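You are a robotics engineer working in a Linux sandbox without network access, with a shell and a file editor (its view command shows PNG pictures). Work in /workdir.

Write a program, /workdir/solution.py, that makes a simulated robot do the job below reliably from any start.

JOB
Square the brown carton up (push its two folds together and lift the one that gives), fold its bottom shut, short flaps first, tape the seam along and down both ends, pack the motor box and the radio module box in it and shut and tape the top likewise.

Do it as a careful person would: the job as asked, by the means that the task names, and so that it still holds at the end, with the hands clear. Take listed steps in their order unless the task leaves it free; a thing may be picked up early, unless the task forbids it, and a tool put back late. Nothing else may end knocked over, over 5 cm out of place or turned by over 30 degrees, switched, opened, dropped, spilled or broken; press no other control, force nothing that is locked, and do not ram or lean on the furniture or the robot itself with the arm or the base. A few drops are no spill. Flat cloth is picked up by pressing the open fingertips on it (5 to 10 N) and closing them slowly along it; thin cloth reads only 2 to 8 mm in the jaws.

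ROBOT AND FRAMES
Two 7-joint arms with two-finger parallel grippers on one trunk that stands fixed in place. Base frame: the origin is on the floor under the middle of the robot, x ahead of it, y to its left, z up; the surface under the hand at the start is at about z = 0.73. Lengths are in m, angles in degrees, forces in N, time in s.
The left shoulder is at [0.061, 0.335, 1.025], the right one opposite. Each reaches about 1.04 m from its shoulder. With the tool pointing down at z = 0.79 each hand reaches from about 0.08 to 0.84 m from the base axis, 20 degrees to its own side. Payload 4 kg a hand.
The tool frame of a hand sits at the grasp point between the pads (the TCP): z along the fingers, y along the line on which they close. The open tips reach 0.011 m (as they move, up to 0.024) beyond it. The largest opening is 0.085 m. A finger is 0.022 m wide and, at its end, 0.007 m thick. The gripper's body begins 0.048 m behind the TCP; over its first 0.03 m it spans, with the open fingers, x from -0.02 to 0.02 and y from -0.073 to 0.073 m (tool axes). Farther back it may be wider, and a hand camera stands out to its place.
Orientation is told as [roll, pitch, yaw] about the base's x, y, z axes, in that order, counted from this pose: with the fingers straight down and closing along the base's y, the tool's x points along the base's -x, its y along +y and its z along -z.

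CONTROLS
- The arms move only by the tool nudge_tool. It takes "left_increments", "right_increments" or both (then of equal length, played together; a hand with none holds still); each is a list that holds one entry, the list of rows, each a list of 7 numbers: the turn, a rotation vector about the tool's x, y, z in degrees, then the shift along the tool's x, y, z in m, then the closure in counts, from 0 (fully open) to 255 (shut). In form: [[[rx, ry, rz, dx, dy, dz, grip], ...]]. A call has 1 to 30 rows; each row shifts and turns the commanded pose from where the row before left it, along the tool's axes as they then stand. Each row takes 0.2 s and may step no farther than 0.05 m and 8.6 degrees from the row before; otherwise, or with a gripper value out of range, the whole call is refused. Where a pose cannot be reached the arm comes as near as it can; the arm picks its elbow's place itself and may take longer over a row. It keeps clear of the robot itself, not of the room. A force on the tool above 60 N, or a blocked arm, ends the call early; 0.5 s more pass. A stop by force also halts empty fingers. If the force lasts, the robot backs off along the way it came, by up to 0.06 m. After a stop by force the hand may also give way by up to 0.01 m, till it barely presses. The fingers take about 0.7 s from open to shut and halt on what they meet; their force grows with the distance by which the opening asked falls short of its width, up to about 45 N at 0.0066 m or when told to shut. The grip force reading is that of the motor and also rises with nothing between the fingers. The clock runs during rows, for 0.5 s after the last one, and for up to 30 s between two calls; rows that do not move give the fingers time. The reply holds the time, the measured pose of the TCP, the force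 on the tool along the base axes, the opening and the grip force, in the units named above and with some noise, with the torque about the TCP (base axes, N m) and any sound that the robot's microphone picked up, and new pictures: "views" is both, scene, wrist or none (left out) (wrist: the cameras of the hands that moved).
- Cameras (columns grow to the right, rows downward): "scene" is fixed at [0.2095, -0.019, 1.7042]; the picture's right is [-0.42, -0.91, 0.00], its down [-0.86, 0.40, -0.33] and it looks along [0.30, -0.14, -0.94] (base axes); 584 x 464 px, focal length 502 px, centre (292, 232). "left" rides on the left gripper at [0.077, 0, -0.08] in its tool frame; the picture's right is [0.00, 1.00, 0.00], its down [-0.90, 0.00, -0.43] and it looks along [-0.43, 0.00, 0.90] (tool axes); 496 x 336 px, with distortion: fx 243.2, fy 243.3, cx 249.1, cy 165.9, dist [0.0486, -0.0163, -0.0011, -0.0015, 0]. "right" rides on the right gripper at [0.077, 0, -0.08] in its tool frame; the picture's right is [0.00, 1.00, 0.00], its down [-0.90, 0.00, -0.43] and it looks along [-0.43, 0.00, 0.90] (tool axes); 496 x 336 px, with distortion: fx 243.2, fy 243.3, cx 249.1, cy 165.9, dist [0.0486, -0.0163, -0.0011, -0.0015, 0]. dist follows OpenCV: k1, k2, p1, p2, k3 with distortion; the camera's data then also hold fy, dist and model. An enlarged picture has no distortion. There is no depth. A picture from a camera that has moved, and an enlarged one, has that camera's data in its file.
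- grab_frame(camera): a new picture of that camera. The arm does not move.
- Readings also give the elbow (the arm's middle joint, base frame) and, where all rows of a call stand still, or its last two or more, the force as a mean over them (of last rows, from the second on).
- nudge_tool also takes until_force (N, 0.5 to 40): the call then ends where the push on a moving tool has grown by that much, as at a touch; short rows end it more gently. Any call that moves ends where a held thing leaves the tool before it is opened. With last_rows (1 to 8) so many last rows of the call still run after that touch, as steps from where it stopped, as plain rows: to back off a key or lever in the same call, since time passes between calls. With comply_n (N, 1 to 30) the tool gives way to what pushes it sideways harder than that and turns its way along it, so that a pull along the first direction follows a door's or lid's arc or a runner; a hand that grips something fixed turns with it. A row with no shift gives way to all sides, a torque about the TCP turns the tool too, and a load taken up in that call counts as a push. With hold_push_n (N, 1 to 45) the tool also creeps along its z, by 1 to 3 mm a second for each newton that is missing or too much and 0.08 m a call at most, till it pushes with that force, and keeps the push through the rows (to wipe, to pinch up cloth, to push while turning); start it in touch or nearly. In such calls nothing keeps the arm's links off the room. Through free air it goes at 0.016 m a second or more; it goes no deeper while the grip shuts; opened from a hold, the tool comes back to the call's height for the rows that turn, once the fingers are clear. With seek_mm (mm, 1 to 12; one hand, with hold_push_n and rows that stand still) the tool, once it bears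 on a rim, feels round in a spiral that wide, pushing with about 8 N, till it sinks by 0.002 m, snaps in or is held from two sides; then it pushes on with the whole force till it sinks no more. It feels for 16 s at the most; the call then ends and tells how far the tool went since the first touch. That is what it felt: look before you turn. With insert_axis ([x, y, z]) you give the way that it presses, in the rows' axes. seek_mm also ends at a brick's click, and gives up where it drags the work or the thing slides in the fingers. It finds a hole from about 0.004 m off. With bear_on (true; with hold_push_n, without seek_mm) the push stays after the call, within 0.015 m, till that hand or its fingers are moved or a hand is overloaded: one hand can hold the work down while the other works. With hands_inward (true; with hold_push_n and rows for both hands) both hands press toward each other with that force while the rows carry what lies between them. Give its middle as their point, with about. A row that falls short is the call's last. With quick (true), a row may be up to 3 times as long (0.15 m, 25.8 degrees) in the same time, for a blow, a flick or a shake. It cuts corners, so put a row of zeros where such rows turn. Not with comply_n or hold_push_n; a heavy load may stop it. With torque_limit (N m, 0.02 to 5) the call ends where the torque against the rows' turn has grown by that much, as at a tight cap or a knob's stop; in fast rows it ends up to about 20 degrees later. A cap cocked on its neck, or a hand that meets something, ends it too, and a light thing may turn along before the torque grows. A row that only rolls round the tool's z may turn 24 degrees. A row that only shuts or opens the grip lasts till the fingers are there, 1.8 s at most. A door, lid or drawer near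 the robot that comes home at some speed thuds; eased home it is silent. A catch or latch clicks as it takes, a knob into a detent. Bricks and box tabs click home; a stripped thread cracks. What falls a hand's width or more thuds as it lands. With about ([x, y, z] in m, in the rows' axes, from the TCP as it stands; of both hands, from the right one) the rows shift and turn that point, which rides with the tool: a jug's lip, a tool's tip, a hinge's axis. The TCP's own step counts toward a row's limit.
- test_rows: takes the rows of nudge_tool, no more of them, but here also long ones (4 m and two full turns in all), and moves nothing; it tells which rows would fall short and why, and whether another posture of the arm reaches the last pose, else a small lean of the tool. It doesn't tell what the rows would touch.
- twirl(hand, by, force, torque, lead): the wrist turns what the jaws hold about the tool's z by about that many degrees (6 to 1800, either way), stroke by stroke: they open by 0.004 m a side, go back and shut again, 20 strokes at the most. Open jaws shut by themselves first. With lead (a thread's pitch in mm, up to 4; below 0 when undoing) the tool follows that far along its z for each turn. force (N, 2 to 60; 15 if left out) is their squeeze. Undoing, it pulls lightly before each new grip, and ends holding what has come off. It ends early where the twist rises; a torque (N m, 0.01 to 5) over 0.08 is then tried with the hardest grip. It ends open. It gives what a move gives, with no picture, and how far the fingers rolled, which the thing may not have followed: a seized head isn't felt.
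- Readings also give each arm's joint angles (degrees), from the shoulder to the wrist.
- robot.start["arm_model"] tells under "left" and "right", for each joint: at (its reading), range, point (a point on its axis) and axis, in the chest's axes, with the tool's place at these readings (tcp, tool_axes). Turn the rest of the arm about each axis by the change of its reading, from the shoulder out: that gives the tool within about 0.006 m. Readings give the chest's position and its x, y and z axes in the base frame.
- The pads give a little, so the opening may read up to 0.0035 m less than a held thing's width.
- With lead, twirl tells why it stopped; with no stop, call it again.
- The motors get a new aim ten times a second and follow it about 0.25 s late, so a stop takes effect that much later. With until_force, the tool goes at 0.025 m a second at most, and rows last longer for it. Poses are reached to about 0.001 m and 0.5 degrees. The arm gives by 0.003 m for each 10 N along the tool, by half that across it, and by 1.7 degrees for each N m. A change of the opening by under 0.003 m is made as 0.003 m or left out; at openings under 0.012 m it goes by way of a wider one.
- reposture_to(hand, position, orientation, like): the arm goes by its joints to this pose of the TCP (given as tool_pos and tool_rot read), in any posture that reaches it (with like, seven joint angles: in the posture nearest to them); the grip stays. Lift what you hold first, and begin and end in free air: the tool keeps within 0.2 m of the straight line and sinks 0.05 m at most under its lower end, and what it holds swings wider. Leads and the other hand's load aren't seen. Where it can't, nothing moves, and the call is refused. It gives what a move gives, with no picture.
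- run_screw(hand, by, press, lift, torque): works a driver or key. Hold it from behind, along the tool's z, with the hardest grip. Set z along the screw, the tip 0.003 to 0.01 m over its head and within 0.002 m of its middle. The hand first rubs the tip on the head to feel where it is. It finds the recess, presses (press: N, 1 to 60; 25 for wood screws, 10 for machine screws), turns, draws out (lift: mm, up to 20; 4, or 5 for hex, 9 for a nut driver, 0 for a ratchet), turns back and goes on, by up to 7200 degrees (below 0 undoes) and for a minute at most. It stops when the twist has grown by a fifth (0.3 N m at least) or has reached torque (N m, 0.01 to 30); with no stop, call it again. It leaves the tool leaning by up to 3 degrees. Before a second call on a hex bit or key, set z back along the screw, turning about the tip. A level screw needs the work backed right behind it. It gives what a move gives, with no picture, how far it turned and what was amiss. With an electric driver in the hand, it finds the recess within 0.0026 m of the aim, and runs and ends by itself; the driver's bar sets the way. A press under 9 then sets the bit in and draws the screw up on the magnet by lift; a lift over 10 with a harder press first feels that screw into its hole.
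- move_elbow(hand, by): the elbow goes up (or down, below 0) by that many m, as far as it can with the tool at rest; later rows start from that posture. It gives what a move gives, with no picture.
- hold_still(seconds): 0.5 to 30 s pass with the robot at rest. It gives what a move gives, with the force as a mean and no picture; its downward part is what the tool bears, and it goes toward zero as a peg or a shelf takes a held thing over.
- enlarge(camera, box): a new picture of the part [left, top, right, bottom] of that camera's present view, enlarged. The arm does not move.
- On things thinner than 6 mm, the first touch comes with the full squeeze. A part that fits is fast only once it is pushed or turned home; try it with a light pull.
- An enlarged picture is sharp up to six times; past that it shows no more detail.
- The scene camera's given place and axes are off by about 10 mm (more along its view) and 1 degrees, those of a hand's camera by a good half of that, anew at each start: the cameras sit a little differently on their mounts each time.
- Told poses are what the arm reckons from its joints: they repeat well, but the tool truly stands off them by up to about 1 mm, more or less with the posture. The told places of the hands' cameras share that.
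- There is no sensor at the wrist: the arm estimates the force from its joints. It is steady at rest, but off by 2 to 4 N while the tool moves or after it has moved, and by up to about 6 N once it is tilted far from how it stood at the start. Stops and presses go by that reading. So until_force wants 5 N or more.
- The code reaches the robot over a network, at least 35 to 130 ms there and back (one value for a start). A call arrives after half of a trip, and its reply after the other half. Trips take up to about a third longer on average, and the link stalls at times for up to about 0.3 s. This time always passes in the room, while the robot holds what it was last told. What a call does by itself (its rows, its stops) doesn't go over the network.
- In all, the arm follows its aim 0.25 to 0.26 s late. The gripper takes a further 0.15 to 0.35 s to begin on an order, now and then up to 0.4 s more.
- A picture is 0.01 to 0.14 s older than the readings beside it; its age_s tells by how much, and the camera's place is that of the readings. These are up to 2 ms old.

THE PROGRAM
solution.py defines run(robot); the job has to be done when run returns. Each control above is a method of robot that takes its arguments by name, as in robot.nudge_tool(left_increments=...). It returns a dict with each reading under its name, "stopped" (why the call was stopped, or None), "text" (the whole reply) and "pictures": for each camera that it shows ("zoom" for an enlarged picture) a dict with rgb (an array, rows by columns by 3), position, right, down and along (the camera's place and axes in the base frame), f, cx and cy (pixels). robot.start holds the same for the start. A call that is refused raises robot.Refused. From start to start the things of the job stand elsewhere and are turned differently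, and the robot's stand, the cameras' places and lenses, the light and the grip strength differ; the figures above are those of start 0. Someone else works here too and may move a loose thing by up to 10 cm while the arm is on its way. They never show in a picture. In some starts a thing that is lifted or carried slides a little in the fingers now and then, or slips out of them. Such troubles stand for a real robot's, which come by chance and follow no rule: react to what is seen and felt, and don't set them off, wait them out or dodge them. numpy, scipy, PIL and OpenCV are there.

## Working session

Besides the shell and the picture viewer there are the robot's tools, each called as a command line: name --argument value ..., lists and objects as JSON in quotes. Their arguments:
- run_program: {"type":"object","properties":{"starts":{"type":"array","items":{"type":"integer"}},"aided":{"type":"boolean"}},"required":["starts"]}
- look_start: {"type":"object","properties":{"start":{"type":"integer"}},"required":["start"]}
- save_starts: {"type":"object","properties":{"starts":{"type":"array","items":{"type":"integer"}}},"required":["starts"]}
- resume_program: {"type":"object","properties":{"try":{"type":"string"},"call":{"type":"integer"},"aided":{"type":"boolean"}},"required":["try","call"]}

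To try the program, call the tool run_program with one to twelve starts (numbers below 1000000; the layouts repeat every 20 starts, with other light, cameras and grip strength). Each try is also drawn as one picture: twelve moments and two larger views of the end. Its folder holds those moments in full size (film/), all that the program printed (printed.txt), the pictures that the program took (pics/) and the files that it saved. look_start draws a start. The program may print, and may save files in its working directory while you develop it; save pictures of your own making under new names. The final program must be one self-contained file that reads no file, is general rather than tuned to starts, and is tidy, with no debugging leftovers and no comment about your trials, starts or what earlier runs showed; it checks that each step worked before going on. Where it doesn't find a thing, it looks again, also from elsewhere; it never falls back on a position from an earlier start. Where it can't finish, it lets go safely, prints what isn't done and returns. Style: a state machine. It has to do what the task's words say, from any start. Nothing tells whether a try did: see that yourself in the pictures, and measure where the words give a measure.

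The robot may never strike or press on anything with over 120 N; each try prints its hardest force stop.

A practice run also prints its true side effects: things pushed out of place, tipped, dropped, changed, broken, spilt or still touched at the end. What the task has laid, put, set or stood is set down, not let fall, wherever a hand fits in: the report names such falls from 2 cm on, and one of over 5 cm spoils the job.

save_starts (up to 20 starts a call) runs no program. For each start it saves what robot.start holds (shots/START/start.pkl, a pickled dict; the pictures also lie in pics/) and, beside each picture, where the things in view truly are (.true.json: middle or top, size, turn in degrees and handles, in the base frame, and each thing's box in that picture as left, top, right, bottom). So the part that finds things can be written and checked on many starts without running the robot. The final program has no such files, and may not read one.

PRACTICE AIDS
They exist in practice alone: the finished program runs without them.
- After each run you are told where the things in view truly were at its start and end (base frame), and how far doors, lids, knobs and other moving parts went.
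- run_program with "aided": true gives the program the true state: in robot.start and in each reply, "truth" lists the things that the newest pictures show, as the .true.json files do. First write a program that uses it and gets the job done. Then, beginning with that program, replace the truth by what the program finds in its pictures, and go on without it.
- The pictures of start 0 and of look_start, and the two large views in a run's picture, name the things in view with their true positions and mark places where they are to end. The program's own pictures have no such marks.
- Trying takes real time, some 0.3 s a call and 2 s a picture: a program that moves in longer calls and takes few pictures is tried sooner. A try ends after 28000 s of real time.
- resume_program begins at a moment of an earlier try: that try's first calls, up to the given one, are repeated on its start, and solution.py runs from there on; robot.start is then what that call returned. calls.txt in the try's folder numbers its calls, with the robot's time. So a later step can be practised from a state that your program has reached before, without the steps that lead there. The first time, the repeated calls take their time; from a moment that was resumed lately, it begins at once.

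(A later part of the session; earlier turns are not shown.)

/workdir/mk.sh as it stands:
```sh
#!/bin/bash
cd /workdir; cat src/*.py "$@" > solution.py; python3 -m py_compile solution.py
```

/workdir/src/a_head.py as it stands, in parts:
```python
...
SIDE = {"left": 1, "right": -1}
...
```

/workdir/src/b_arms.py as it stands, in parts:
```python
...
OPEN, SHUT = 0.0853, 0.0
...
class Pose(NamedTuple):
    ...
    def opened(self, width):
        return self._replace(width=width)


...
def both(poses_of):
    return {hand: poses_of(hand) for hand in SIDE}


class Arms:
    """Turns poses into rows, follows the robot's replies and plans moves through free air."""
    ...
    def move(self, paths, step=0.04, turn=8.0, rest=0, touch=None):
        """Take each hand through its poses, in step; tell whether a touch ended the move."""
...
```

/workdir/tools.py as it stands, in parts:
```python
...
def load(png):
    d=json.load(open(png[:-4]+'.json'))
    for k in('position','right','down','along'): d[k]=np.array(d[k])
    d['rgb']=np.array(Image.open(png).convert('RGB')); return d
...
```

```bash
cd /workdir; cat runs/060_start12/log.txt | cut -c1-260; echo; grep -n "roller\|grasp" runs/059_start2/log.txt | head -40 | cut -c1-200; ls runs/059_start2; head -3 runs/059_start2/calls.txt
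```

```text
   [214] saw upturned carton [ 0.469 -0.03 ] 20.4 [41. 70. 42. 70.] q=0.93 moved 1 err [-1.  -0.4] 0.4 BBF39 BTF-0 BW91 FBF40 FTF1 LBF87 LTF0 LW89 RBF86 RTF0 RW89 (1.5s)
   [219] saw tape gun [ 0.489 -0.399] 16.1 [] q=0.87 moved 37 err [ 0.1 -0.4] 0.1  (0.1s)
      [224] confirm tape gun 141/142
taken t 383.7 z 0.76 gun in tool [ 50.5 -17.5   0.2] F [-0.3 -0.5 -1.9] M [0.04 0.09 0.03] w 0.022 grasp 19.8
{'name': 'red tape gun', 'centre': [0.529, -0.368, 0.759], 'size': [0.307, 0.125, 0.058], 'yaw': 16.0, 'tilt': 0, 'foot_top_z': [0.73, 0.788], 'handles': [[0.443, -0.41, 0.759]]}
0.005 t 384.7 z 0.763 gun in tool [ 50.9 -17.5   1.3] F [ 1.5  0.1 -4.8] M [ 0.02 -0.4   0.17] w 0.022 grasp 19.4
0.005 t 385.8 z 0.769 gun in tool [ 52.1 -17.5   2.6] F [-1.1  0.1 -5.9] M [-0.14 -0.2   0.18] w 0.022 grasp 19.5
0.01 t 387.1 z 0.779 gun in tool [ 51.3 -17.1   6.3] F [-0.7 -0.7 -4.3] M [-0.06  0.    0.11] w 0.022 grasp 19.1
0.02 t 388.6 z 0.8 gun in tool [ 52.5 -17.4  11.7] F [ 0.7 -0.3 -5. ] M [-0.03 -0.4   0.06] w 0.022 grasp 19.5
0.02 t 390.0 z 0.82 gun in tool [ 52.7 -17.6  17.5] F [-1.6 -0.2 -5. ] M [-0.05 -0.09  0.22] w 0.022 grasp 20.2
0.02 t 391.5 z 0.84 gun in tool [ 53.4 -17.8  22.3] F [ 0.8  1.8 -6.3] M [-0.29 -0.19  0.03] w 0.022 grasp 19.6
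0.04 t 393.3 z 0.88 gun in tool [ 53.  -17.7  30. ] F [-0.3 -1.  -6.4] M [ 0.09 -0.29  0.08] w 0.022 grasp 19.1
0.04 t 395.1 z 0.92 gun in tool [ 52.7 -17.4  29.6] F [ 0.  -1.5 -6. ] M [ 0.21 -0.28  0.16] w 0.022 grasp 19.6
0.04 t 397.0 z 0.959 gun in tool [ 52.5 -18.1  29.8] F [ 0.  -0.9 -6.2] M [ 0.01 -0.38  0.15] w 0.022 grasp 19.5
hold t 400.7 z 0.959 gun in tool [ 52.6 -18.1  29.6] F [-0.1 -0.8 -6.3] M [-0.01 -0.38  0.15] w 0.022 grasp 19.2
hold t 404.3 z 0.959 gun in tool [ 52.6 -18.1  30.6] F [-0.1 -0.9 -6.2] M [ 0.   -0.36  0.15] w 0.022 grasp 20.5
hold t 407.9 z 0.959 gun in tool [ 52.6 -18.1  30.6] F [-0.1 -0.9 -6.3] M [ 0.   -0.36  0.16] w 0.022 grasp 19.9
hold t 411.8 z 0.959 gun in tool [ 52.6 -18.1  30.6] F [-0.1 -0.9 -6.2] M [-0.   -0.34  0.15] w 0.022 grasp 20.2

47:        [217] roller [126.   0. -57.] 92 FR [ 2.  -0.2 -5. ] FL [-1.1  0.6  1.7] w 0.022 
49:        [220] roller [126.   1. -57.] 92 FR [ 1.4  0.4 -6. ] FL [ 0.2  1.2 11.9] w 0.022 
51:        [221] roller [110.   0. -54.] 90 FR [ 9.   1.4 -7. ] FL [-2.4  1.4 11. ] w 0.0224 
52:        [222] roller [107.   1.   5.] 92 FR [ 3.7 -1.2 -4.6] FL [-0.  -0.2  9.3] w 0.0224 rip rip
53:        [223] roller [94.  0. 15.] 92 FR [-0.6  2.5 -5.1] FL [-0.1  0.2  8.5] w 0.022 
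54:        [224] roller [42.  2. 13.] 92 FR [5.5 1.6 2.3] FL [0.2 0.4 7.5] w 0.022 rip rip
56:        [226] roller [43.  2. 13.] 92 FR [4.5 0.6 3.8] FL [ 0.3 -0.8 -0.7] w 0.022 
58:        [231] roller [43.  1. 12.] 92 FR [3.  1.6 2.6] FL [-2.5  1.9 13.1] w 0.022 
59:        [234] roller [-101.    1.    8.] 29 FR [3.7 0.9 4.6] FL [-2.7  1.5 13. ] w 0.022 rip rip rip rip rip rip rip rip
60:        [235] roller [-122.   -0.  -10.] 31 FR [ 2.6  1.2 -4.3] FL [-2.7  1.6 13.1] w 0.022 
62:        [236] roller [-107.    2.   -8.] 33 FR [-6.3 -0.1 -8. ] FL [ 0.6 -0.3 11.1] w 0.0224 rip
63:        [237] roller [-106.    2.  -55.] 33 FR [-5.5  0.7 -3.2] FL [ 0.7 -0.4 10.9] w 0.0224 rip
65:        [238] roller [-110.    3.  -56.] 56 FR [-7.4 -0.4 -2.7] FL [ 0.4  0.2 10.9] w 0.0224 snap
66:        [239] roller [-134.   -1.   38.] 54 FR [ 1.9  2.2 -6.5] FL [ 0.2  0.2 11.3] w 0.0224 
125:        [459] roller [125.   1. -59.] 92 FR [ 0.7  1.2 -5.7] FL [-3.7  0.7  0.1] w 0.022 
127:        [462] roller [125.   1. -58.] 92 FR [ 3.   1.6 -5.2] FL [-0.7  1.2 12.7] w 0.022 
129:        [463] roller [109.   1. -57.] 90 FR [10.9  0.5 -7.4] FL [-1.5 -0.1 10.6] w 0.0224 rip
131:        [464] roller [106.  -0.   3.] 92 FR [ 3.8  2.7 -3.7] FL [-1.6  0.  10.4] w 0.0224 snap rip rip
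132:        [465] roller [92.  1. 14.] 92 FR [ 5.   1.9 -1.4] FL [-0.6  0.7  9.9] w 0.022 
133:        [466] roller [42.  3. 13.] 92 FR [2.8 2.  6.5] FL [-0.6  0.5  9.8] w 0.022 rip rip
135:        [468] roller [42.  2. 13.] 92 FR [ 2.2 -0.1  5.3] FL [-0.   0.6 -0.2] w 0.022 
137:        [473] roller [42.  2. 13.] 92 FR [3.  2.  4.5] FL [-2.3  3.8 18.8] w 0.022 
138:        [476] roller [-100.    0.    9.] 29 FR [3.2 0.7 4.2] FL [-2.2  3.6 18.7] w 0.0224 rip rip rip rip rip rip rip rip
139:        [477] roller [-122.    0.  -12.] 32 FR [ 1.9  1.  -5.2] FL [-2.3  3.7 18.9] w 0.022 
141:        [478] roller [-108.    1.   -9.] 34 FR [-7.7  0.1 -6.4] FL [ 1.3 -0.1 13.8] w 0.0224 rip
143:        [479] roller [-108.    1.  -57.] 33 FR [-5.4  0.9 -4.7] FL [ 1.  -0.2 13.9] w 0.0224 rip snap rip
146:        [480] roller [-114.    4.  -56.] 57 FR [-9.4 -0.5 -1.7] FL [ 1.1 -0.2 13.7] w 0.0224 snap
147:        [481] roller [-136.   -0.   38.] 55 FR [ 2.3  0.6 -7.9] FL [ 1.  -0.3 13.6] w 0.022 
calls.txt
film
film.png
job_0.pkl
job_103.pkl
job_125.pkl
job_152.pkl
job_170.pkl
job_193.pkl
job_254.pkl
job_261.pkl
job_289.pkl
job_326.pkl
job_363.pkl
job_371.pkl
job_389.pkl
job_411.pkl
job_43.pkl
job_435.pkl
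job_493.pkl
job_87.pkl
log.txt
pics
printed.txt
rows.pkl
solution.py
views.pkl
1 2.0 s nudge_tool
2 3.3 s move_elbow
3 5.1 s nudge_tool
```

View /workdir/start0/pics/000_scene.png

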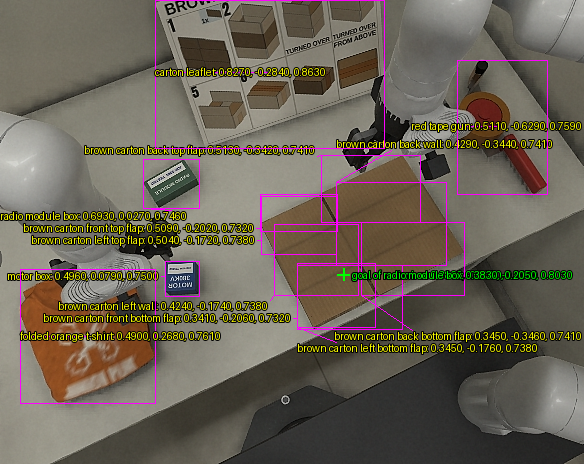

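```bash
cd /workdir; grep -il "grasp" runs/*/printed.txt runs/*/log.txt 2>/dev/null | head -30; grep -ih "grasp" runs/*/printed.txt | cut -c1-220 | head -30; ls runs | tail -30
```

```text
runs/006_start0/printed.txt
runs/052_start0/printed.txt
runs/060_start12/log.txt
['stopped', 'text', 'time_s', 'left_tool_pos', 'left_tool_rot', 'left_ft_force', 'left_mean force', 'left_moment', 'left_grip_width', 'left_grasp_force', 'left_joint angles', 'left_elbow', 'right_tool_pos', 'right_tool_r
left_grasp_force: 35.9
left_grasp_force: 34.8
042_start0
043_start0
044_start1
045_start10
045_start12
045_start7
045_start8
046_start0
047_start0
048_start0
049_start0
050_start0
051_start0
052_start0
053_start0
054_start0
055_start0
056_start0
057_start1
057_start2
057_start3
057_start4
058_start0
059_start1
059_start12
059_start15
059_start2
059_start3
059_start7
060_start12
```

```bash
cd /workdir; ls runs/053_start0/*.pkl; grep -n "grasp" -B12 runs/052_start0/printed.txt | cut -c1-160 | head -60; python3 - <<'E'
import pickle
print(pickle.load(open('/workdir/shots/12/start.pkl','rb'))['text'][:3000])
E
```

```text
runs/053_start0/job_0.pkl
runs/053_start0/job_100.pkl
runs/053_start0/job_115.pkl
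runs/053_start0/job_134.pkl
runs/053_start0/job_157.pkl
runs/053_start0/job_173.pkl
runs/053_start0/job_194.pkl
runs/053_start0/job_209.pkl
runs/053_start0/job_265.pkl
runs/053_start0/job_319.pkl
runs/053_start0/job_382.pkl
runs/053_start0/job_39.pkl
runs/053_start0/job_445.pkl
runs/053_start0/job_509.pkl
runs/053_start0/job_57.pkl
runs/053_start0/job_572.pkl
runs/053_start0/rows.pkl
runs/053_start0/views.pkl
10-      [96] experiment l lag [-0.  4. -1.] F [-2. 12. -2.] r lag [ 2. -4. -1.] F [ 3. -8. -0.]
11-0.5 [-24, 83, -75, 115, -64, 3, 18, 1.0779] [-46, 69, -45, 78, -19, 91, -10, 1.1749]
12-      [97] joints left [-27, 107, -91, 120, -58, -16, 13] elbow [0.414, 0.524, 0.9049]
13-      [97] experiment l lag [-1.  4.  0.] F [-1. 10. -3.] r lag [ 2. -5.  0.] F [ 2. -8. -0.]
14-0.6666666666666666 [-27, 107, -91, 120, -58, -16, 13, 0.9049] [-43, 73, -42, 74, -23, 96, -22, 1.1509]
15-elbow [-25, 88, -73, 119, 55, -12, -109, 1.0412] [-43, 73, -42, 73, -23, 96, -22, 1.1499]
16-time_s: 201.9
17-left_tool_pos: [0.4244, -0.0918, 0.9323]
18-left_tool_rot: [78.1, -60.1, -166.5]
19-left_ft_force: [-2.3, 10.4, -1.3]
20-left_moment: [0.26, 0.14, -0.25]
21-left_grip_width: 0.0
22:left_grasp_force: 35.9
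--
25-       l lag [-0.3  3.7 -0.2] F [-2.3 10.4 -1.3] w 0.0 r lag [ 3.1 -5.  -0.1] F [ 2.5 -7.8  0. ] w 0.0 BBF0 BTF0 BW94 FBF0 FTF0 LBF0 LTF0 LW86 RBF0
26-      [99] experiment l lag [-1.  4. -0.] F [-2. 11. -2.] r lag [ 3. -6. -0.] F [  4. -10.   0.]
27-0.8333333333333333 [-23, 89, -67, 126, 43, -30, -109, 1.032] [-42, 74, -38, 73, -28, 98, -33, 1.1398]
28-      [100] experiment l lag [-1.  4. -1.] F [-5. 12. -1.] r lag [ 3. -6. -1.] F [  5. -10.  -0.]
29-1.0 [-18, 94, -66, 133, 32, -49, -108, 1.0] [-40, 74, -34, 74, -33, 98, -45, 1.1442]
30-elbow [17, 61, -12, 134, 46, -92, -161, 1.2259] [-40, 74, -34, 74, -33, 98, -45, 1.1442]
31-time_s: 207.7
32-left_tool_pos: [0.4186, -0.0892, 0.9287]
33-left_tool_rot: [-32.4, -89.9, -37.7]
34-left_ft_force: [-4.7, 11.8, -0.8]
35-left_moment: [-0.07, -0.12, 0.04]
36-left_grip_width: 0.0
37:left_grasp_force: 34.8
time_s: 0.0
left_tool_pos: [0.5063, 0.1978, 1.0318]
left_tool_rot: [0.1, 0.0, 0.0]
left_ft_force: [0.0, 0.0, 0.0]
left_moment: [0.0, 0.0, 0.0]
left_grip_width: 0.0851
left_grasp_force: 0.1
left_joint angles: [-18.5, 34.6, -61.9, 79.7, 30.3, 83.4, 137.6]
left_elbow: [0.2791, 0.412, 1.374]
right_tool_pos: [0.4188, -0.1905, 1.0709]
right_tool_rot: [0.1, -0.1, 0.0]
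right_ft_force: [0.0, 0.0, 0.0]
right_moment: [0.0, 0.0, 0.0]
right_grip_width: 0.0851
right_grasp_force: 0.0
right_joint angles: [-22.4, 18.8, -59.4, 88.9, 16.3, 81.5, 141.9]
right_elbow: [0.1771, -0.3882, 1.4249]
chest position: [0.0001, -0.0001, 1.0247]
chest axes: [[1.0, 0.0, 0.0], [0.0, 1.0, 0.0], [0.0, 0.0, 1.0]]
```

```bash
cd /workdir; ls runs/060_start12/pics | head -40; cat dev/pics.py
```

```text
252_left.json
252_left.png
253_right.json
253_right.png
258_right.json
258_right.png
262_right.json
262_right.png
264_right.json
264_right.png
268_right.json
268_right.png
270_right.json
270_right.png
272_right.json
272_right.png
274_right.json
274_right.png
276_right.json
276_right.png
278_right.json
278_right.png
280_right.json
280_right.png
282_right.json
282_right.png
284_right.json
284_right.png
287_right.json
287_right.png
289_right.json
289_right.png
291_right.json
291_right.png
293_right.json
293_right.png
295_right.json
295_right.png
import pickle,sys
from PIL import Image
sys.path.insert(0,'/workdir'); from mont import mont
# pics.py scale cols run:lo-hi ...
fs=[]
for a in sys.argv[3:]:
    run,r=a.split(':'); lo,hi=(list(map(int,r.split('-')))*2)[:2] if '-' in r else (int(r),int(r))
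    for N,c,p in pickle.load(open(f'/workdir/runs/{run}/views.pkl','rb')):
        if lo<=N<=hi: f=f'/workdir/view/{run[4:]}_{N}{c[0]}.png'; Image.fromarray(p['rgb']).save(f); fs.append(f)
mont(fs,'/workdir/view/m.png',int(sys.argv[2]),float(sys.argv[1])); print(len(fs))
```

```bash
cd /workdir; cat > dev/x.py <<'E'

def experiment(robot):
    import sys
    arms=Arms(robot); out=[]
    arms.move(both(lambda h: arms.aim[h].opened(SHUT)),rest=8)
    print([arms.reading[h+'_grasp_force'] for h in SIDE],[arms.reading[h+'_grip_width'] for h in SIDE])
E
./mk.sh dev/hook.py dev/x.py; python3 - <<'E'
import json,glob
for s in range(20):
    T={}
    for f in glob.glob(f'/workdir/shots/{s}/**/*.true.json',recursive=True):
        t=json.load(open(f)); t=t['things'] if isinstance(t,dict) else t
        T.update({x['name']:x for x in t})
    g=T.get('red tape gun'); sh=[v for k,v in T.items() if 'shirt' in k]; l=T.get('carton leaflet')
    print(s,g and (g['centre'],g['yaw']),sh and round(sh[0]['centre'][1]-1.06,3),l and (l['centre'],l['yaw']))
E
```

```text
0 ([0.511, -0.629, 0.759], 0.0) -0.792 ([0.827, -0.284, 0.863], -94.0)
1 ([0.393, -0.533, 0.759], 20.0) -0.738 ([0.718, -0.246, 0.863], -97.0)
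2 ([0.538, -0.5, 0.759], 3.0) -0.692 None
3 ([0.479, -0.52, 0.759], 22.0) -0.738 ([0.723, -0.108, 0.863], -100.0)
4 ([0.493, -0.527, 0.759], -4.0) -0.738 ([0.794, -0.288, 0.863], -84.0)
5 ([0.461, -0.476, 0.759], 23.0) -0.638 ([0.745, -0.115, 0.863], -80.0)
6 ([0.462, -0.431, 0.759], 30.0) -0.638 ([0.766, -0.161, 0.863], -88.0)
7 ([0.518, -0.494, 0.759], -7.0) -0.638 ([0.645, -0.132, 0.863], -89.0)
8 ([0.519, -0.647, 0.759], -4.0) [] ([0.729, -0.195, 0.863], -93.0)
9 None -0.588 None
10 ([0.596, -0.58, 0.759], 27.0) -0.738 ([0.867, -0.202, 0.863], -91.0)
11 ([0.493, -0.563, 0.759], -16.0) -0.742 ([0.825, -0.299, 0.863], -94.0)
12 ([0.529, -0.369, 0.759], 16.0) -0.638 None
13 ([0.486, -0.428, 0.759], 21.0) -0.692 ([0.825, -0.133, 0.863], -101.0)
14 None -0.588 ([0.738, 0.061, 0.863], -79.0)
15 None -0.738 None
16 ([0.532, -0.338, 0.759], 6.0) -0.592 ([0.792, -0.021, 0.863], -87.0)
17 ([0.583, -0.444, 0.759], 10.0) -0.688 None
18 ([0.56, -0.624, 0.759], 15.0) -0.792 None
19 ([0.518, -0.477, 0.759], 10.0) -0.688 ([0.834, -0.264, 0.863], -92.0)
```

run_program --starts '[0,1,2,3,12,15,7,4,5,6,8,9]' --aided true

```text
start 0: the program ran to its end; ended at 3 s after 1 calls; force stops 0; side effects: none; picture: runs/061_start0/film.png
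truly, at the start (base frame, m): brown carton middle [0.425, -0.204, 0.732], turned -88.0 degrees; motor box middle [0.496, 0.079, 0.75], turned 68.0 degrees; brown carton inside top [0.383, -0.205, 0.803], turned -88.0 degrees; radio module box middle [0.693, 0.027, 0.746], turned 99.0 degrees; brown carton back wall middle [0.429, -0.344, 0.741], turned to 178.0 degrees (shut 90.0, open 0.0); brown carton back top flap middle [0.513, -0.342, 0.741], turned to 0.0 degrees (shut 90.0, open 0.0); brown carton front top flap middle [0.509, -0.202, 0.732], turned to 0.0 degrees (shut 90.0, open 0.0); brown carton back bottom flap middle [0.345, -0.346, 0.741], turned to 0.0 degrees (shut 90.0, open 0.0); brown carton left wall middle [0.424, -0.174, 0.738], turned to 2.0 degrees (shut 90.0, open 0.0); brown carton left top flap middle [0.504, -0.172, 0.738], turned to 0.0 degrees (shut 90.0, open 0.0); folded orange t-shirt middle [0.49, 0.268, 0.761], turned -89.0 degrees; brown carton front bottom flap middle [0.341, -0.206, 0.732], turned to 0.0 degrees (shut 90.0, open 0.0); brown carton left bottom flap middle [0.345, -0.176, 0.738], turned to 0.0 degrees (shut 90.0, open 0.0); carton leaflet middle [0.827, -0.284, 0.863], turned -94.0 degrees; red tape gun middle [0.511, -0.629, 0.759], turned 0.0 degrees
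truly, at the end (base frame, m): brown carton middle [0.425, -0.204, 0.732], turned -88.0 degrees; motor box middle [0.496, 0.079, 0.75], turned 68.0 degrees; brown carton inside top [0.383, -0.205, 0.803], turned -88.0 degrees; radio module box middle [0.693, 0.027, 0.746], turned 99.0 degrees; brown carton back wall middle [0.429, -0.344, 0.741], turned to 178.0 degrees (shut 90.0, open 0.0); brown carton back top flap middle [0.513, -0.342, 0.741], turned to 0.0 degrees (shut 90.0, open 0.0); brown carton front top flap middle [0.509, -0.202, 0.732], turned to 0.0 degrees (shut 90.0, open 0.0); brown carton back bottom flap middle [0.345, -0.346, 0.741], turned to 0.0 degrees (shut 90.0, open 0.0); brown carton left wall middle [0.424, -0.174, 0.738], turned to 2.0 degrees (shut 90.0, open 0.0); brown carton left top flap middle [0.504, -0.172, 0.738], turned to 0.0 degrees (shut 90.0, open 0.0); folded orange t-shirt middle [0.49, 0.268, 0.761], turned -89.0 degrees; brown carton front bottom flap middle [0.341, -0.206, 0.732], turned to 0.0 degrees (shut 90.0, open 0.0); brown carton left bottom flap middle [0.345, -0.176, 0.738], turned to 0.0 degrees (shut 90.0, open 0.0); carton leaflet middle [0.827, -0.284, 0.863], turned -94.0 degrees; red tape gun middle [0.511, -0.629, 0.759], turned 0.0 degrees
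truly, parts that move: brown carton back wall turns from 90 (shut) to 0 (open) degrees: 178 at the start, 178 to 178 on the way, 178 at the end; brown carton back top flap turns from 90 (shut) to 0 (open) degrees: 0 at the start, 0 to 0 on the way, 0 at the end; brown carton front top flap turns from 90 (shut) to 0 (open) degrees: 0 at the start, 0 to 0 on the way, 0 at the end; brown carton back bottom flap turns from 90 (shut) to 0 (open) degrees: 0 at the start, 0 to 0 on the way, 0 at the end; brown carton left wall turns from 90 (shut) to 0 (open) degrees: 2 at the start, 2 to 2 on the way, 2 at the end; brown carton left top flap turns from 90 (shut) to 0 (open) degrees: 0 at the start, 0 to 0 on the way, 0 at the end; brown carton front bottom flap turns from 90 (shut) to 0 (open) degrees: 0 at the start, 0 to 0 on the way, 0 at the end; brown carton left bottom flap turns from 90 (shut) to 0 (open) degrees: 0 at the start, 0 to 0 on the way, 0 at the end

start 1: the program ran to its end; ended at 3 s after 1 calls; force stops 0; side effects: none; picture: runs/061_start1/film.png
truly, at the start (base frame, m): brown carton middle [0.312, -0.16, 0.732], turned -69.0 degrees; motor box middle [0.538, 0.138, 0.75], turned -90.0 degrees; brown carton inside top [0.273, -0.176, 0.803], turned -69.0 degrees; radio module box middle [0.466, -0.011, 0.746], turned 156.0 degrees; brown carton back top flap middle [0.441, -0.26, 0.741], turned to 0.0 degrees (shut 90.0, open 0.0); brown carton back wall middle [0.363, -0.291, 0.741], turned to 178.0 degrees (shut 90.0, open 0.0); carton leaflet middle [0.718, -0.246, 0.863], turned -97.0 degrees; red tape gun middle [0.393, -0.533, 0.759], turned 20.0 degrees; brown carton back bottom flap middle [0.285, -0.321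, 0.741], turned to 0.0 degrees (shut 90.0, open 0.0); brown carton front top flap middle [0.39, -0.13, 0.732], turned to 0.0 degrees (shut 90.0, open 0.0); folded orange t-shirt middle [0.39, 0.318, 0.761], turned -89.0 degrees; brown carton left top flap middle [0.376, -0.103, 0.738], turned to 0.0 degrees (shut 90.0, open 0.0); folded orange t-shirt middle [0.393, 0.322, 0.74], turned -91.0 degrees; brown carton left wall middle [0.301, -0.132, 0.738], turned to 2.0 degrees (shut 90.0, open 0.0); brown carton front bottom flap middle [0.234, -0.191, 0.732], turned to 0.0 degrees (shut 90.0, open 0.0); brown carton left bottom flap middle [0.227, -0.161, 0.738], turned to 0.0 degrees (shut 90.0, open 0.0)
truly, at the end (base frame, m): brown carton middle [0.312, -0.16, 0.732], turned -69.0 degrees; motor box middle [0.538, 0.138, 0.75], turned -90.0 degrees; brown carton inside top [0.273, -0.176, 0.803], turned -69.0 degrees; radio module box middle [0.466, -0.011, 0.746], turned 156.0 degrees; brown carton back top flap middle [0.441, -0.26, 0.741], turned to 0.0 degrees (shut 90.0, open 0.0); brown carton back wall middle [0.363, -0.291, 0.741], turned to 178.0 degrees (shut 90.0, open 0.0); carton leaflet middle [0.718, -0.246, 0.863], turned -97.0 degrees; red tape gun middle [0.393, -0.533, 0.759], turned 20.0 degrees; brown carton back bottom flap middle [0.285, -0.321, 0.741], turned to 0.0 degrees (shut 90.0, open 0.0); brown carton front top flap middle [0.39, -0.13, 0.732], turned to 0.0 degrees (shut 90.0, open 0.0); folded orange t-shirt middle [0.39, 0.318, 0.761], turned -89.0 degrees; brown carton left top flap middle [0.376, -0.103, 0.738], turned to 0.0 degrees (shut 90.0, open 0.0); folded orange t-shirt middle [0.393, 0.322, 0.74], turned -91.0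 degrees; brown carton left wall middle [0.301, -0.132, 0.738], turned to 2.0 degrees (shut 90.0, open 0.0); brown carton front bottom flap middle [0.234, -0.191, 0.732], turned to 0.0 degrees (shut 90.0, open 0.0); brown carton left bottom flap middle [0.227, -0.161, 0.738], turned to 0.0 degrees (shut 90.0, open 0.0)
truly, parts that move: brown carton back top flap turns from 90 (shut) to 0 (open) degrees: 0 at the start, 0 to 0 on the way, 0 at the end; brown carton back wall turns from 90 (shut) to 0 (open) degrees: 178 at the start, 178 to 178 on the way, 178 at the end; brown carton back bottom flap turns from 90 (shut) to 0 (open) degrees: 0 at the start, 0 to 0 on the way, 0 at the end; brown carton front top flap turns from 90 (shut) to 0 (open) degrees: 0 at the start, 0 to 0 on the way, 0 at the end; brown carton left top flap turns from 90 (shut) to 0 (open) degrees: 0 at the start, 0 to 0 on the way, 0 at the end; brown carton left wall turns from 90 (shut) to 0 (open) degrees: 2 at the start, 2 to 2 on the way, 2 at the end; brown carton front bottom flap turns from 90 (shut) to 0 (open) degrees: 0 at the start, 0 to 0 on the way, 0 at the end; brown carton left bottom flap turns from 90 (shut) to 0 (open) degrees: 0 at the start, 0 to 0 on the way, 0 at the end

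start 2: the program ran to its end; ended at 4 s after 1 calls; force stops 0; side effects: none; picture: runs/061_start2/film.png
truly, at the start (base frame, m): brown carton middle [0.482, -0.204, 0.732], turned -78.0 degrees; motor box middle [0.486, 0.175, 0.75], turned 149.0 degrees; brown carton inside top [0.441, -0.213, 0.803], turned -78.0 degrees; radio module box middle [0.508, 0.011, 0.746], turned 150.0 degrees; brown carton back bottom flap middle [0.429, -0.358, 0.741], turned to 0.0 degrees (shut 90.0, open 0.0); brown carton back wall middle [0.511, -0.341, 0.741], turned to 178.0 degrees (shut 90.0, open 0.0); brown carton back top flap middle [0.593, -0.324, 0.741], turned to 0.0 degrees (shut 90.0, open 0.0); red tape gun middle [0.538, -0.5, 0.759], turned 3.0 degrees; brown carton front bottom flap middle [0.4, -0.221, 0.732], turned to 0.0 degrees (shut 90.0, open 0.0); brown carton left bottom flap middle [0.398, -0.191, 0.738], turned to 0.0 degrees (shut 90.0, open 0.0); brown carton left wall middle [0.476, -0.174, 0.738], turned to 2.0 degrees (shut 90.0, open 0.0); brown carton front top flap middle [0.564, -0.187, 0.732], turned to 0.0 degrees (shut 90.0, open 0.0); brown carton left top flap middle [0.554, -0.158, 0.738], turned to 0.0 degrees (shut 90.0, open 0.0); folded orange t-shirt middle [0.54, 0.368, 0.761], turned -89.0 degrees
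truly, at the end (base frame, m): brown carton middle [0.482, -0.204, 0.732], turned -78.0 degrees; motor box middle [0.486, 0.175, 0.75], turned 149.0 degrees; brown carton inside top [0.441, -0.213, 0.803], turned -78.0 degrees; radio module box middle [0.508, 0.011, 0.746], turned 150.0 degrees; brown carton back bottom flap middle [0.429, -0.358, 0.741], turned to 0.0 degrees (shut 90.0, open 0.0); brown carton back wall middle [0.511, -0.341, 0.741], turned to 178.0 degrees (shut 90.0, open 0.0); brown carton back top flap middle [0.593, -0.324, 0.741], turned to 0.0 degrees (shut 90.0, open 0.0); red tape gun middle [0.538, -0.5, 0.759], turned 3.0 degrees; brown carton front bottom flap middle [0.4, -0.221, 0.732], turned to 0.0 degrees (shut 90.0, open 0.0); brown carton left bottom flap middle [0.398, -0.191, 0.738], turned to 0.0 degrees (shut 90.0, open 0.0); brown carton left wall middle [0.476, -0.174, 0.738], turned to 2.0 degrees (shut 90.0, open 0.0); brown carton front top flap middle [0.564, -0.187, 0.732], turned to 0.0 degrees (shut 90.0, open 0.0); brown carton left top flap middle [0.554, -0.158, 0.738], turned to 0.0 degrees (shut 90.0, open 0.0); folded orange t-shirt middle [0.54, 0.368, 0.761], turned -89.0 degrees
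truly, parts that move: brown carton back bottom flap turns from 90 (shut) to 0 (open) degrees: 0 at the start, 0 to 0 on the way, 0 at the end; brown carton back wall turns from 90 (shut) to 0 (open) degrees: 178 at the start, 178 to 178 on the way, 178 at the end; brown carton back top flap turns from 90 (shut) to 0 (open) degrees: 0 at the start, 0 to 0 on the way, 0 at the end; brown carton front bottom flap turns from 90 (shut) to 0 (open) degrees: 0 at the start, 0 to 0 on the way, 0 at the end; brown carton left bottom flap turns from 90 (shut) to 0 (open) degrees: 0 at the start, 0 to 0 on the way, 0 at the end; brown carton left wall turns from 90 (shut) to 0 (open) degrees: 2 at the start, 2 to 2 on the way, 2 at the end; brown carton front top flap turns from 90 (shut) to 0 (open) degrees: 0 at the start, 0 to 0 on the way, 0 at the end; brown carton left top flap turns from 90 (shut) to 0 (open) degrees: 0 at the start, 0 to 0 on the way, 0 at the end

start 3: the program ran to its end; ended at 3 s after 1 calls; force stops 0; side effects: none; picture: runs/061_start3/film.png
truly, at the start (base frame, m): brown carton middle [0.364, -0.21, 0.732], turned -60.0 degrees; motor box middle [0.369, 0.031, 0.75], turned 178.0 degrees; brown carton inside top [0.327, -0.231, 0.803], turned -60.0 degrees; radio module box middle [0.475, 0.052, 0.746], turned 82.0 degrees; red tape gun middle [0.479, -0.52, 0.759], turned 22.0 degrees; brown carton back bottom flap middle [0.36, -0.373, 0.741], turned to 0.0 degrees (shut 90.0, open 0.0); brown carton back wall middle [0.433, -0.332, 0.741], turned to 178.0 degrees (shut 90.0, open 0.0); carton leaflet middle [0.723, -0.108, 0.863], turned -100.0 degrees; brown carton back top flap middle [0.506, -0.291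, 0.741], turned to 0.0 degrees (shut 90.0, open 0.0); brown carton left top flap middle [0.419, -0.145, 0.738], turned to 0.0 degrees (shut 90.0, open 0.0); folded orange t-shirt middle [0.39, 0.318, 0.761], turned -89.0 degrees; brown carton front top flap middle [0.437, -0.169, 0.732], turned to 0.0 degrees (shut 90.0, open 0.0); brown carton front bottom flap middle [0.291, -0.252, 0.732], turned to 0.0 degrees (shut 90.0, open 0.0); folded orange t-shirt middle [0.393, 0.322, 0.74], turned -91.0 degrees; brown carton left bottom flap middle [0.279, -0.223, 0.738], turned to 0.0 degrees (shut 90.0, open 0.0); brown carton left wall middle [0.349, -0.184, 0.738], turned to 2.0 degrees (shut 90.0, open 0.0)
truly, at the end (base frame, m): brown carton middle [0.364, -0.21, 0.732], turned -60.0 degrees; motor box middle [0.369, 0.031, 0.75], turned 178.0 degrees; brown carton inside top [0.327, -0.231, 0.803], turned -60.0 degrees; radio module box middle [0.475, 0.052, 0.746], turned 82.0 degrees; red tape gun middle [0.479, -0.52, 0.759], turned 22.0 degrees; brown carton back bottom flap middle [0.36, -0.373, 0.741], turned to 0.0 degrees (shut 90.0, open 0.0); brown carton back wall middle [0.433, -0.332, 0.741], turned to 178.0 degrees (shut 90.0, open 0.0); carton leaflet middle [0.723, -0.108, 0.863], turned -100.0 degrees; brown carton back top flap middle [0.506, -0.291, 0.741], turned to 0.0 degrees (shut 90.0, open 0.0); brown carton left top flap middle [0.419, -0.145, 0.738], turned to 0.0 degrees (shut 90.0, open 0.0); folded orange t-shirt middle [0.39, 0.318, 0.761], turned -89.0 degrees; brown carton front top flap middle [0.437, -0.169, 0.732], turned to 0.0 degrees (shut 90.0, open 0.0); brown carton front bottom flap middle [0.291, -0.252, 0.732],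 turned to 0.0 degrees (shut 90.0, open 0.0); folded orange t-shirt middle [0.393, 0.322, 0.74], turned -91.0 degrees; brown carton left bottom flap middle [0.279, -0.223, 0.738], turned to 0.0 degrees (shut 90.0, open 0.0); brown carton left wall middle [0.349, -0.184, 0.738], turned to 2.0 degrees (shut 90.0, open 0.0)
truly, parts that move: brown carton back bottom flap turns from 90 (shut) to 0 (open) degrees: 0 at the start, 0 to 0 on the way, 0 at the end; brown carton back wall turns from 90 (shut) to 0 (open) degrees: 178 at the start, 178 to 178 on the way, 178 at the end; brown carton back top flap turns from 90 (shut) to 0 (open) degrees: 0 at the start, 0 to 0 on the way, 0 at the end; brown carton left top flap turns from 90 (shut) to 0 (open) degrees: 0 at the start, 0 to 0 on the way, 0 at the end; brown carton front top flap turns from 90 (shut) to 0 (open) degrees: 0 at the start, 0 to 0 on the way, 0 at the end; brown carton front bottom flap turns from 90 (shut) to 0 (open) degrees: 0 at the start, 0 to 0 on the way, 0 at the end; brown carton left bottom flap turns from 90 (shut) to 0 (open) degrees: 0 at the start, 0 to 0 on the way, 0 at the end; brown carton left wall turns from 90 (shut) to 0 (open) degrees: 2 at the start, 2 to 2 on the way, 2 at the end

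start 12: the program ran to its end; ended at 3 s after 1 calls; force stops 0; side effects: none; picture: runs/061_start12/film.png
truly, at the start (base frame, m): brown carton middle [0.489, -0.116, 0.732], turned 15.0 degrees; motor box middle [0.571, 0.103, 0.75], turned -5.0 degrees; brown carton inside top [0.5, -0.157, 0.803], turned 15.0 degrees; radio module box middle [0.498, 0.212, 0.746], turned 140.0 degrees; brown carton left bottom flap middle [0.48, -0.201, 0.738], turned to 0.0 degrees (shut 90.0, open 0.0); brown carton left wall middle [0.46, -0.124, 0.738], turned to 2.0 degrees (shut 90.0, open 0.0); folded orange t-shirt middle [0.49, 0.418, 0.761], turned -89.0 degrees; brown carton front bottom flap middle [0.511, -0.197, 0.732], turned to 0.0 degrees (shut 90.0, open 0.0); brown carton left top flap middle [0.44, -0.046, 0.738], turned to 0.0 degrees (shut 90.0, open 0.0); brown carton back top flap middle [0.603, 0.001, 0.741], turned to 0.0 degrees (shut 90.0, open 0.0); folded orange t-shirt middle [0.493, 0.422, 0.74], turned -91.0 degrees; brown carton front top flap middle [0.468, -0.035, 0.732], turned to 0.0 degrees (shut 90.0, open 0.0); brown carton right top flap middle [0.633, 0.004, 0.734], turned to -0.0 degrees (shut 90.0, open 0.0); red tape gun middle [0.529, -0.369, 0.759], turned 16.0 degrees; brown carton back bottom flap middle [0.646, -0.162, 0.741], turned to 0.0 degrees (shut 90.0, open 0.0); brown carton back wall middle [0.625, -0.081, 0.741], turned to 178.0 degrees (shut 90.0, open 0.0)
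truly, at the end (base frame, m): brown carton middle [0.489, -0.116, 0.732], turned 15.0 degrees; motor box middle [0.571, 0.103, 0.75], turned -5.0 degrees; brown carton inside top [0.5, -0.157, 0.803], turned 15.0 degrees; radio module box middle [0.498, 0.212, 0.746], turned 140.0 degrees; brown carton left bottom flap middle [0.48, -0.201, 0.738], turned to 0.0 degrees (shut 90.0, open 0.0); brown carton left wall middle [0.46, -0.124, 0.738], turned to 2.0 degrees (shut 90.0, open 0.0); folded orange t-shirt middle [0.49, 0.418, 0.761], turned -89.0 degrees; brown carton front bottom flap middle [0.511, -0.197, 0.732], turned to 0.0 degrees (shut 90.0, open 0.0); brown carton left top flap middle [0.44, -0.046, 0.738], turned to 0.0 degrees (shut 90.0, open 0.0); brown carton back top flap middle [0.603, 0.001, 0.741], turned to 0.0 degrees (shut 90.0, open 0.0); folded orange t-shirt middle [0.493, 0.422, 0.74], turned -91.0 degrees; brown carton front top flap middle [0.468, -0.035, 0.732], turned to 0.0 degrees (shut 90.0, open 0.0); brown carton right top flap middle [0.633, 0.004, 0.734], turned to -0.0 degrees (shut 90.0, open 0.0); red tape gun middle [0.529, -0.369, 0.759], turned 16.0 degrees; brown carton back bottom flap middle [0.646, -0.162, 0.741], turned to 0.0 degrees (shut 90.0, open 0.0); brown carton back wall middle [0.625, -0.081, 0.741], turned to 178.0 degrees (shut 90.0, open 0.0)
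truly, parts that move: brown carton left bottom flap turns from 90 (shut) to 0 (open) degrees: 0 at the start, 0 to 0 on the way, 0 at the end; brown carton left wall turns from 90 (shut) to 0 (open) degrees: 2 at the start, 2 to 2 on the way, 2 at the end; brown carton front bottom flap turns from 90 (shut) to 0 (open) degrees: 0 at the start, 0 to 0 on the way, 0 at the end; brown carton left top flap turns from 90 (shut) to 0 (open) degrees: 0 at the start, 0 to 0 on the way, 0 at the end; brown carton back top flap turns from 90 (shut) to 0 (open) degrees: 0 at the start, 0 to 0 on the way, 0 at the end; brown carton front top flap turns from 90 (shut) to 0 (open) degrees: 0 at the start, 0 to 0 on the way, 0 at the end; brown carton right top flap turns from 90 (shut) to 0 (open) degrees: -0 at the start, -0 to -0 on the way, -0 at the end; brown carton back bottom flap turns from 90 (shut) to 0 (open) degrees: 0 at the start, 0 to 0 on the way, 0 at the end

start 15: the program ran to its end; ended at 3 s after 1 calls; force stops 0; side effects: none; picture: runs/061_start15/film.png
truly, at the start (base frame, m): brown carton middle [0.598, -0.104, 0.732], turned -112.0 degrees; motor box middle [0.477, 0.133, 0.75], turned -107.0 degrees; brown carton inside top [0.559, -0.088, 0.803], turned -112.0 degrees; radio module box middle [0.422, -0.074, 0.746], turned -8.0 degrees; folded orange t-shirt middle [0.54, 0.318, 0.761], turned -89.0 degrees; folded orange t-shirt middle [0.543, 0.322, 0.74], turned -91.0 degrees; brown carton back bottom flap middle [0.467, -0.202, 0.741], turned to 0.0 degrees (shut 90.0, open 0.0); brown carton right bottom flap middle [0.459, -0.231, 0.734], turned to -0.0 degrees (shut 90.0, open 0.0); brown carton back wall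 middle [0.544, -0.234, 0.741], turned to 178.0 degrees (shut 90.0, open 0.0); brown carton back top flap middle [0.622, -0.266, 0.741], turned to 0.0 degrees (shut 90.0, open 0.0); brown carton left bottom flap middle [0.536, -0.046, 0.738], turned to 0.0 degrees (shut 90.0, open 0.0); brown carton front bottom flap middle [0.52, -0.072, 0.732], turned to 0.0 degrees (shut 90.0, open 0.0); brown carton left wall middle [0.609, -0.077, 0.738], turned to 2.0 degrees (shut 90.0, open 0.0); brown carton front top flap middle [0.675, -0.136, 0.732], turned to 0.0 degrees (shut 90.0, open 0.0); brown carton left top flap middle [0.683, -0.107, 0.738], turned to 0.0 degrees (shut 90.0, open 0.0)
truly, at the end (base frame, m): brown carton middle [0.598, -0.104, 0.732], turned -112.0 degrees; motor box middle [0.477, 0.133, 0.75], turned -107.0 degrees; brown carton inside top [0.559, -0.088, 0.803], turned -112.0 degrees; radio module box middle [0.422, -0.074, 0.746], turned -8.0 degrees; folded orange t-shirt middle [0.54, 0.318, 0.761], turned -89.0 degrees; folded orange t-shirt middle [0.543, 0.322, 0.74], turned -91.0 degrees; brown carton right bottom flap middle [0.459, -0.231, 0.734], turned to -0.0 degrees (shut 90.0, open 0.0); brown carton back bottom flap middle [0.467, -0.202, 0.741], turned to 0.0 degrees (shut 90.0, open 0.0); brown carton back wall middle [0.544, -0.234, 0.741], turned to 178.0 degrees (shut 90.0, open 0.0); brown carton back top flap middle [0.622, -0.266, 0.741], turned to 0.0 degrees (shut 90.0, open 0.0); brown carton left bottom flap middle [0.536, -0.046, 0.738], turned to 0.0 degrees (shut 90.0, open 0.0); brown carton front bottom flap middle [0.52, -0.072, 0.732], turned to 0.0 degrees (shut 90.0, open 0.0); brown carton left wall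 middle [0.609, -0.077, 0.738], turned to 2.0 degrees (shut 90.0, open 0.0); brown carton front top flap middle [0.675, -0.136, 0.732], turned to 0.0 degrees (shut 90.0, open 0.0); brown carton left top flap middle [0.683, -0.107, 0.738], turned to 0.0 degrees (shut 90.0, open 0.0)
truly, parts that move: brown carton back bottom flap turns from 90 (shut) to 0 (open) degrees: 0 at the start, 0 to 0 on the way, 0 at the end; brown carton right bottom flap turns from 90 (shut) to 0 (open) degrees: -0 at the start, -0 to -0 on the way, -0 at the end; brown carton back wall turns from 90 (shut) to 0 (open) degrees: 178 at the start, 178 to 178 on the way, 178 at the end; brown carton back top flap turns from 90 (shut) to 0 (open) degrees: 0 at the start, 0 to 0 on the way, 0 at the end; brown carton left bottom flap turns from 90 (shut) to 0 (open) degrees: 0 at the start, 0 to 0 on the way, 0 at the end; brown carton front bottom flap turns from 90 (shut) to 0 (open) degrees: 0 at the start, 0 to 0 on the way, 0 at the end; brown carton left wall turns from 90 (shut) to 0 (open) degrees: 2 at the start, 2 to 2 on the way, 2 at the end; brown carton front top flap turns from 90 (shut) to 0 (open) degrees: 0 at the start, 0 to 0 on the way, 0 at the end

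start 7: the program ran to its end; ended at 3 s after 1 calls; force stops 0; side effects: none; picture: runs/061_start7/film.png
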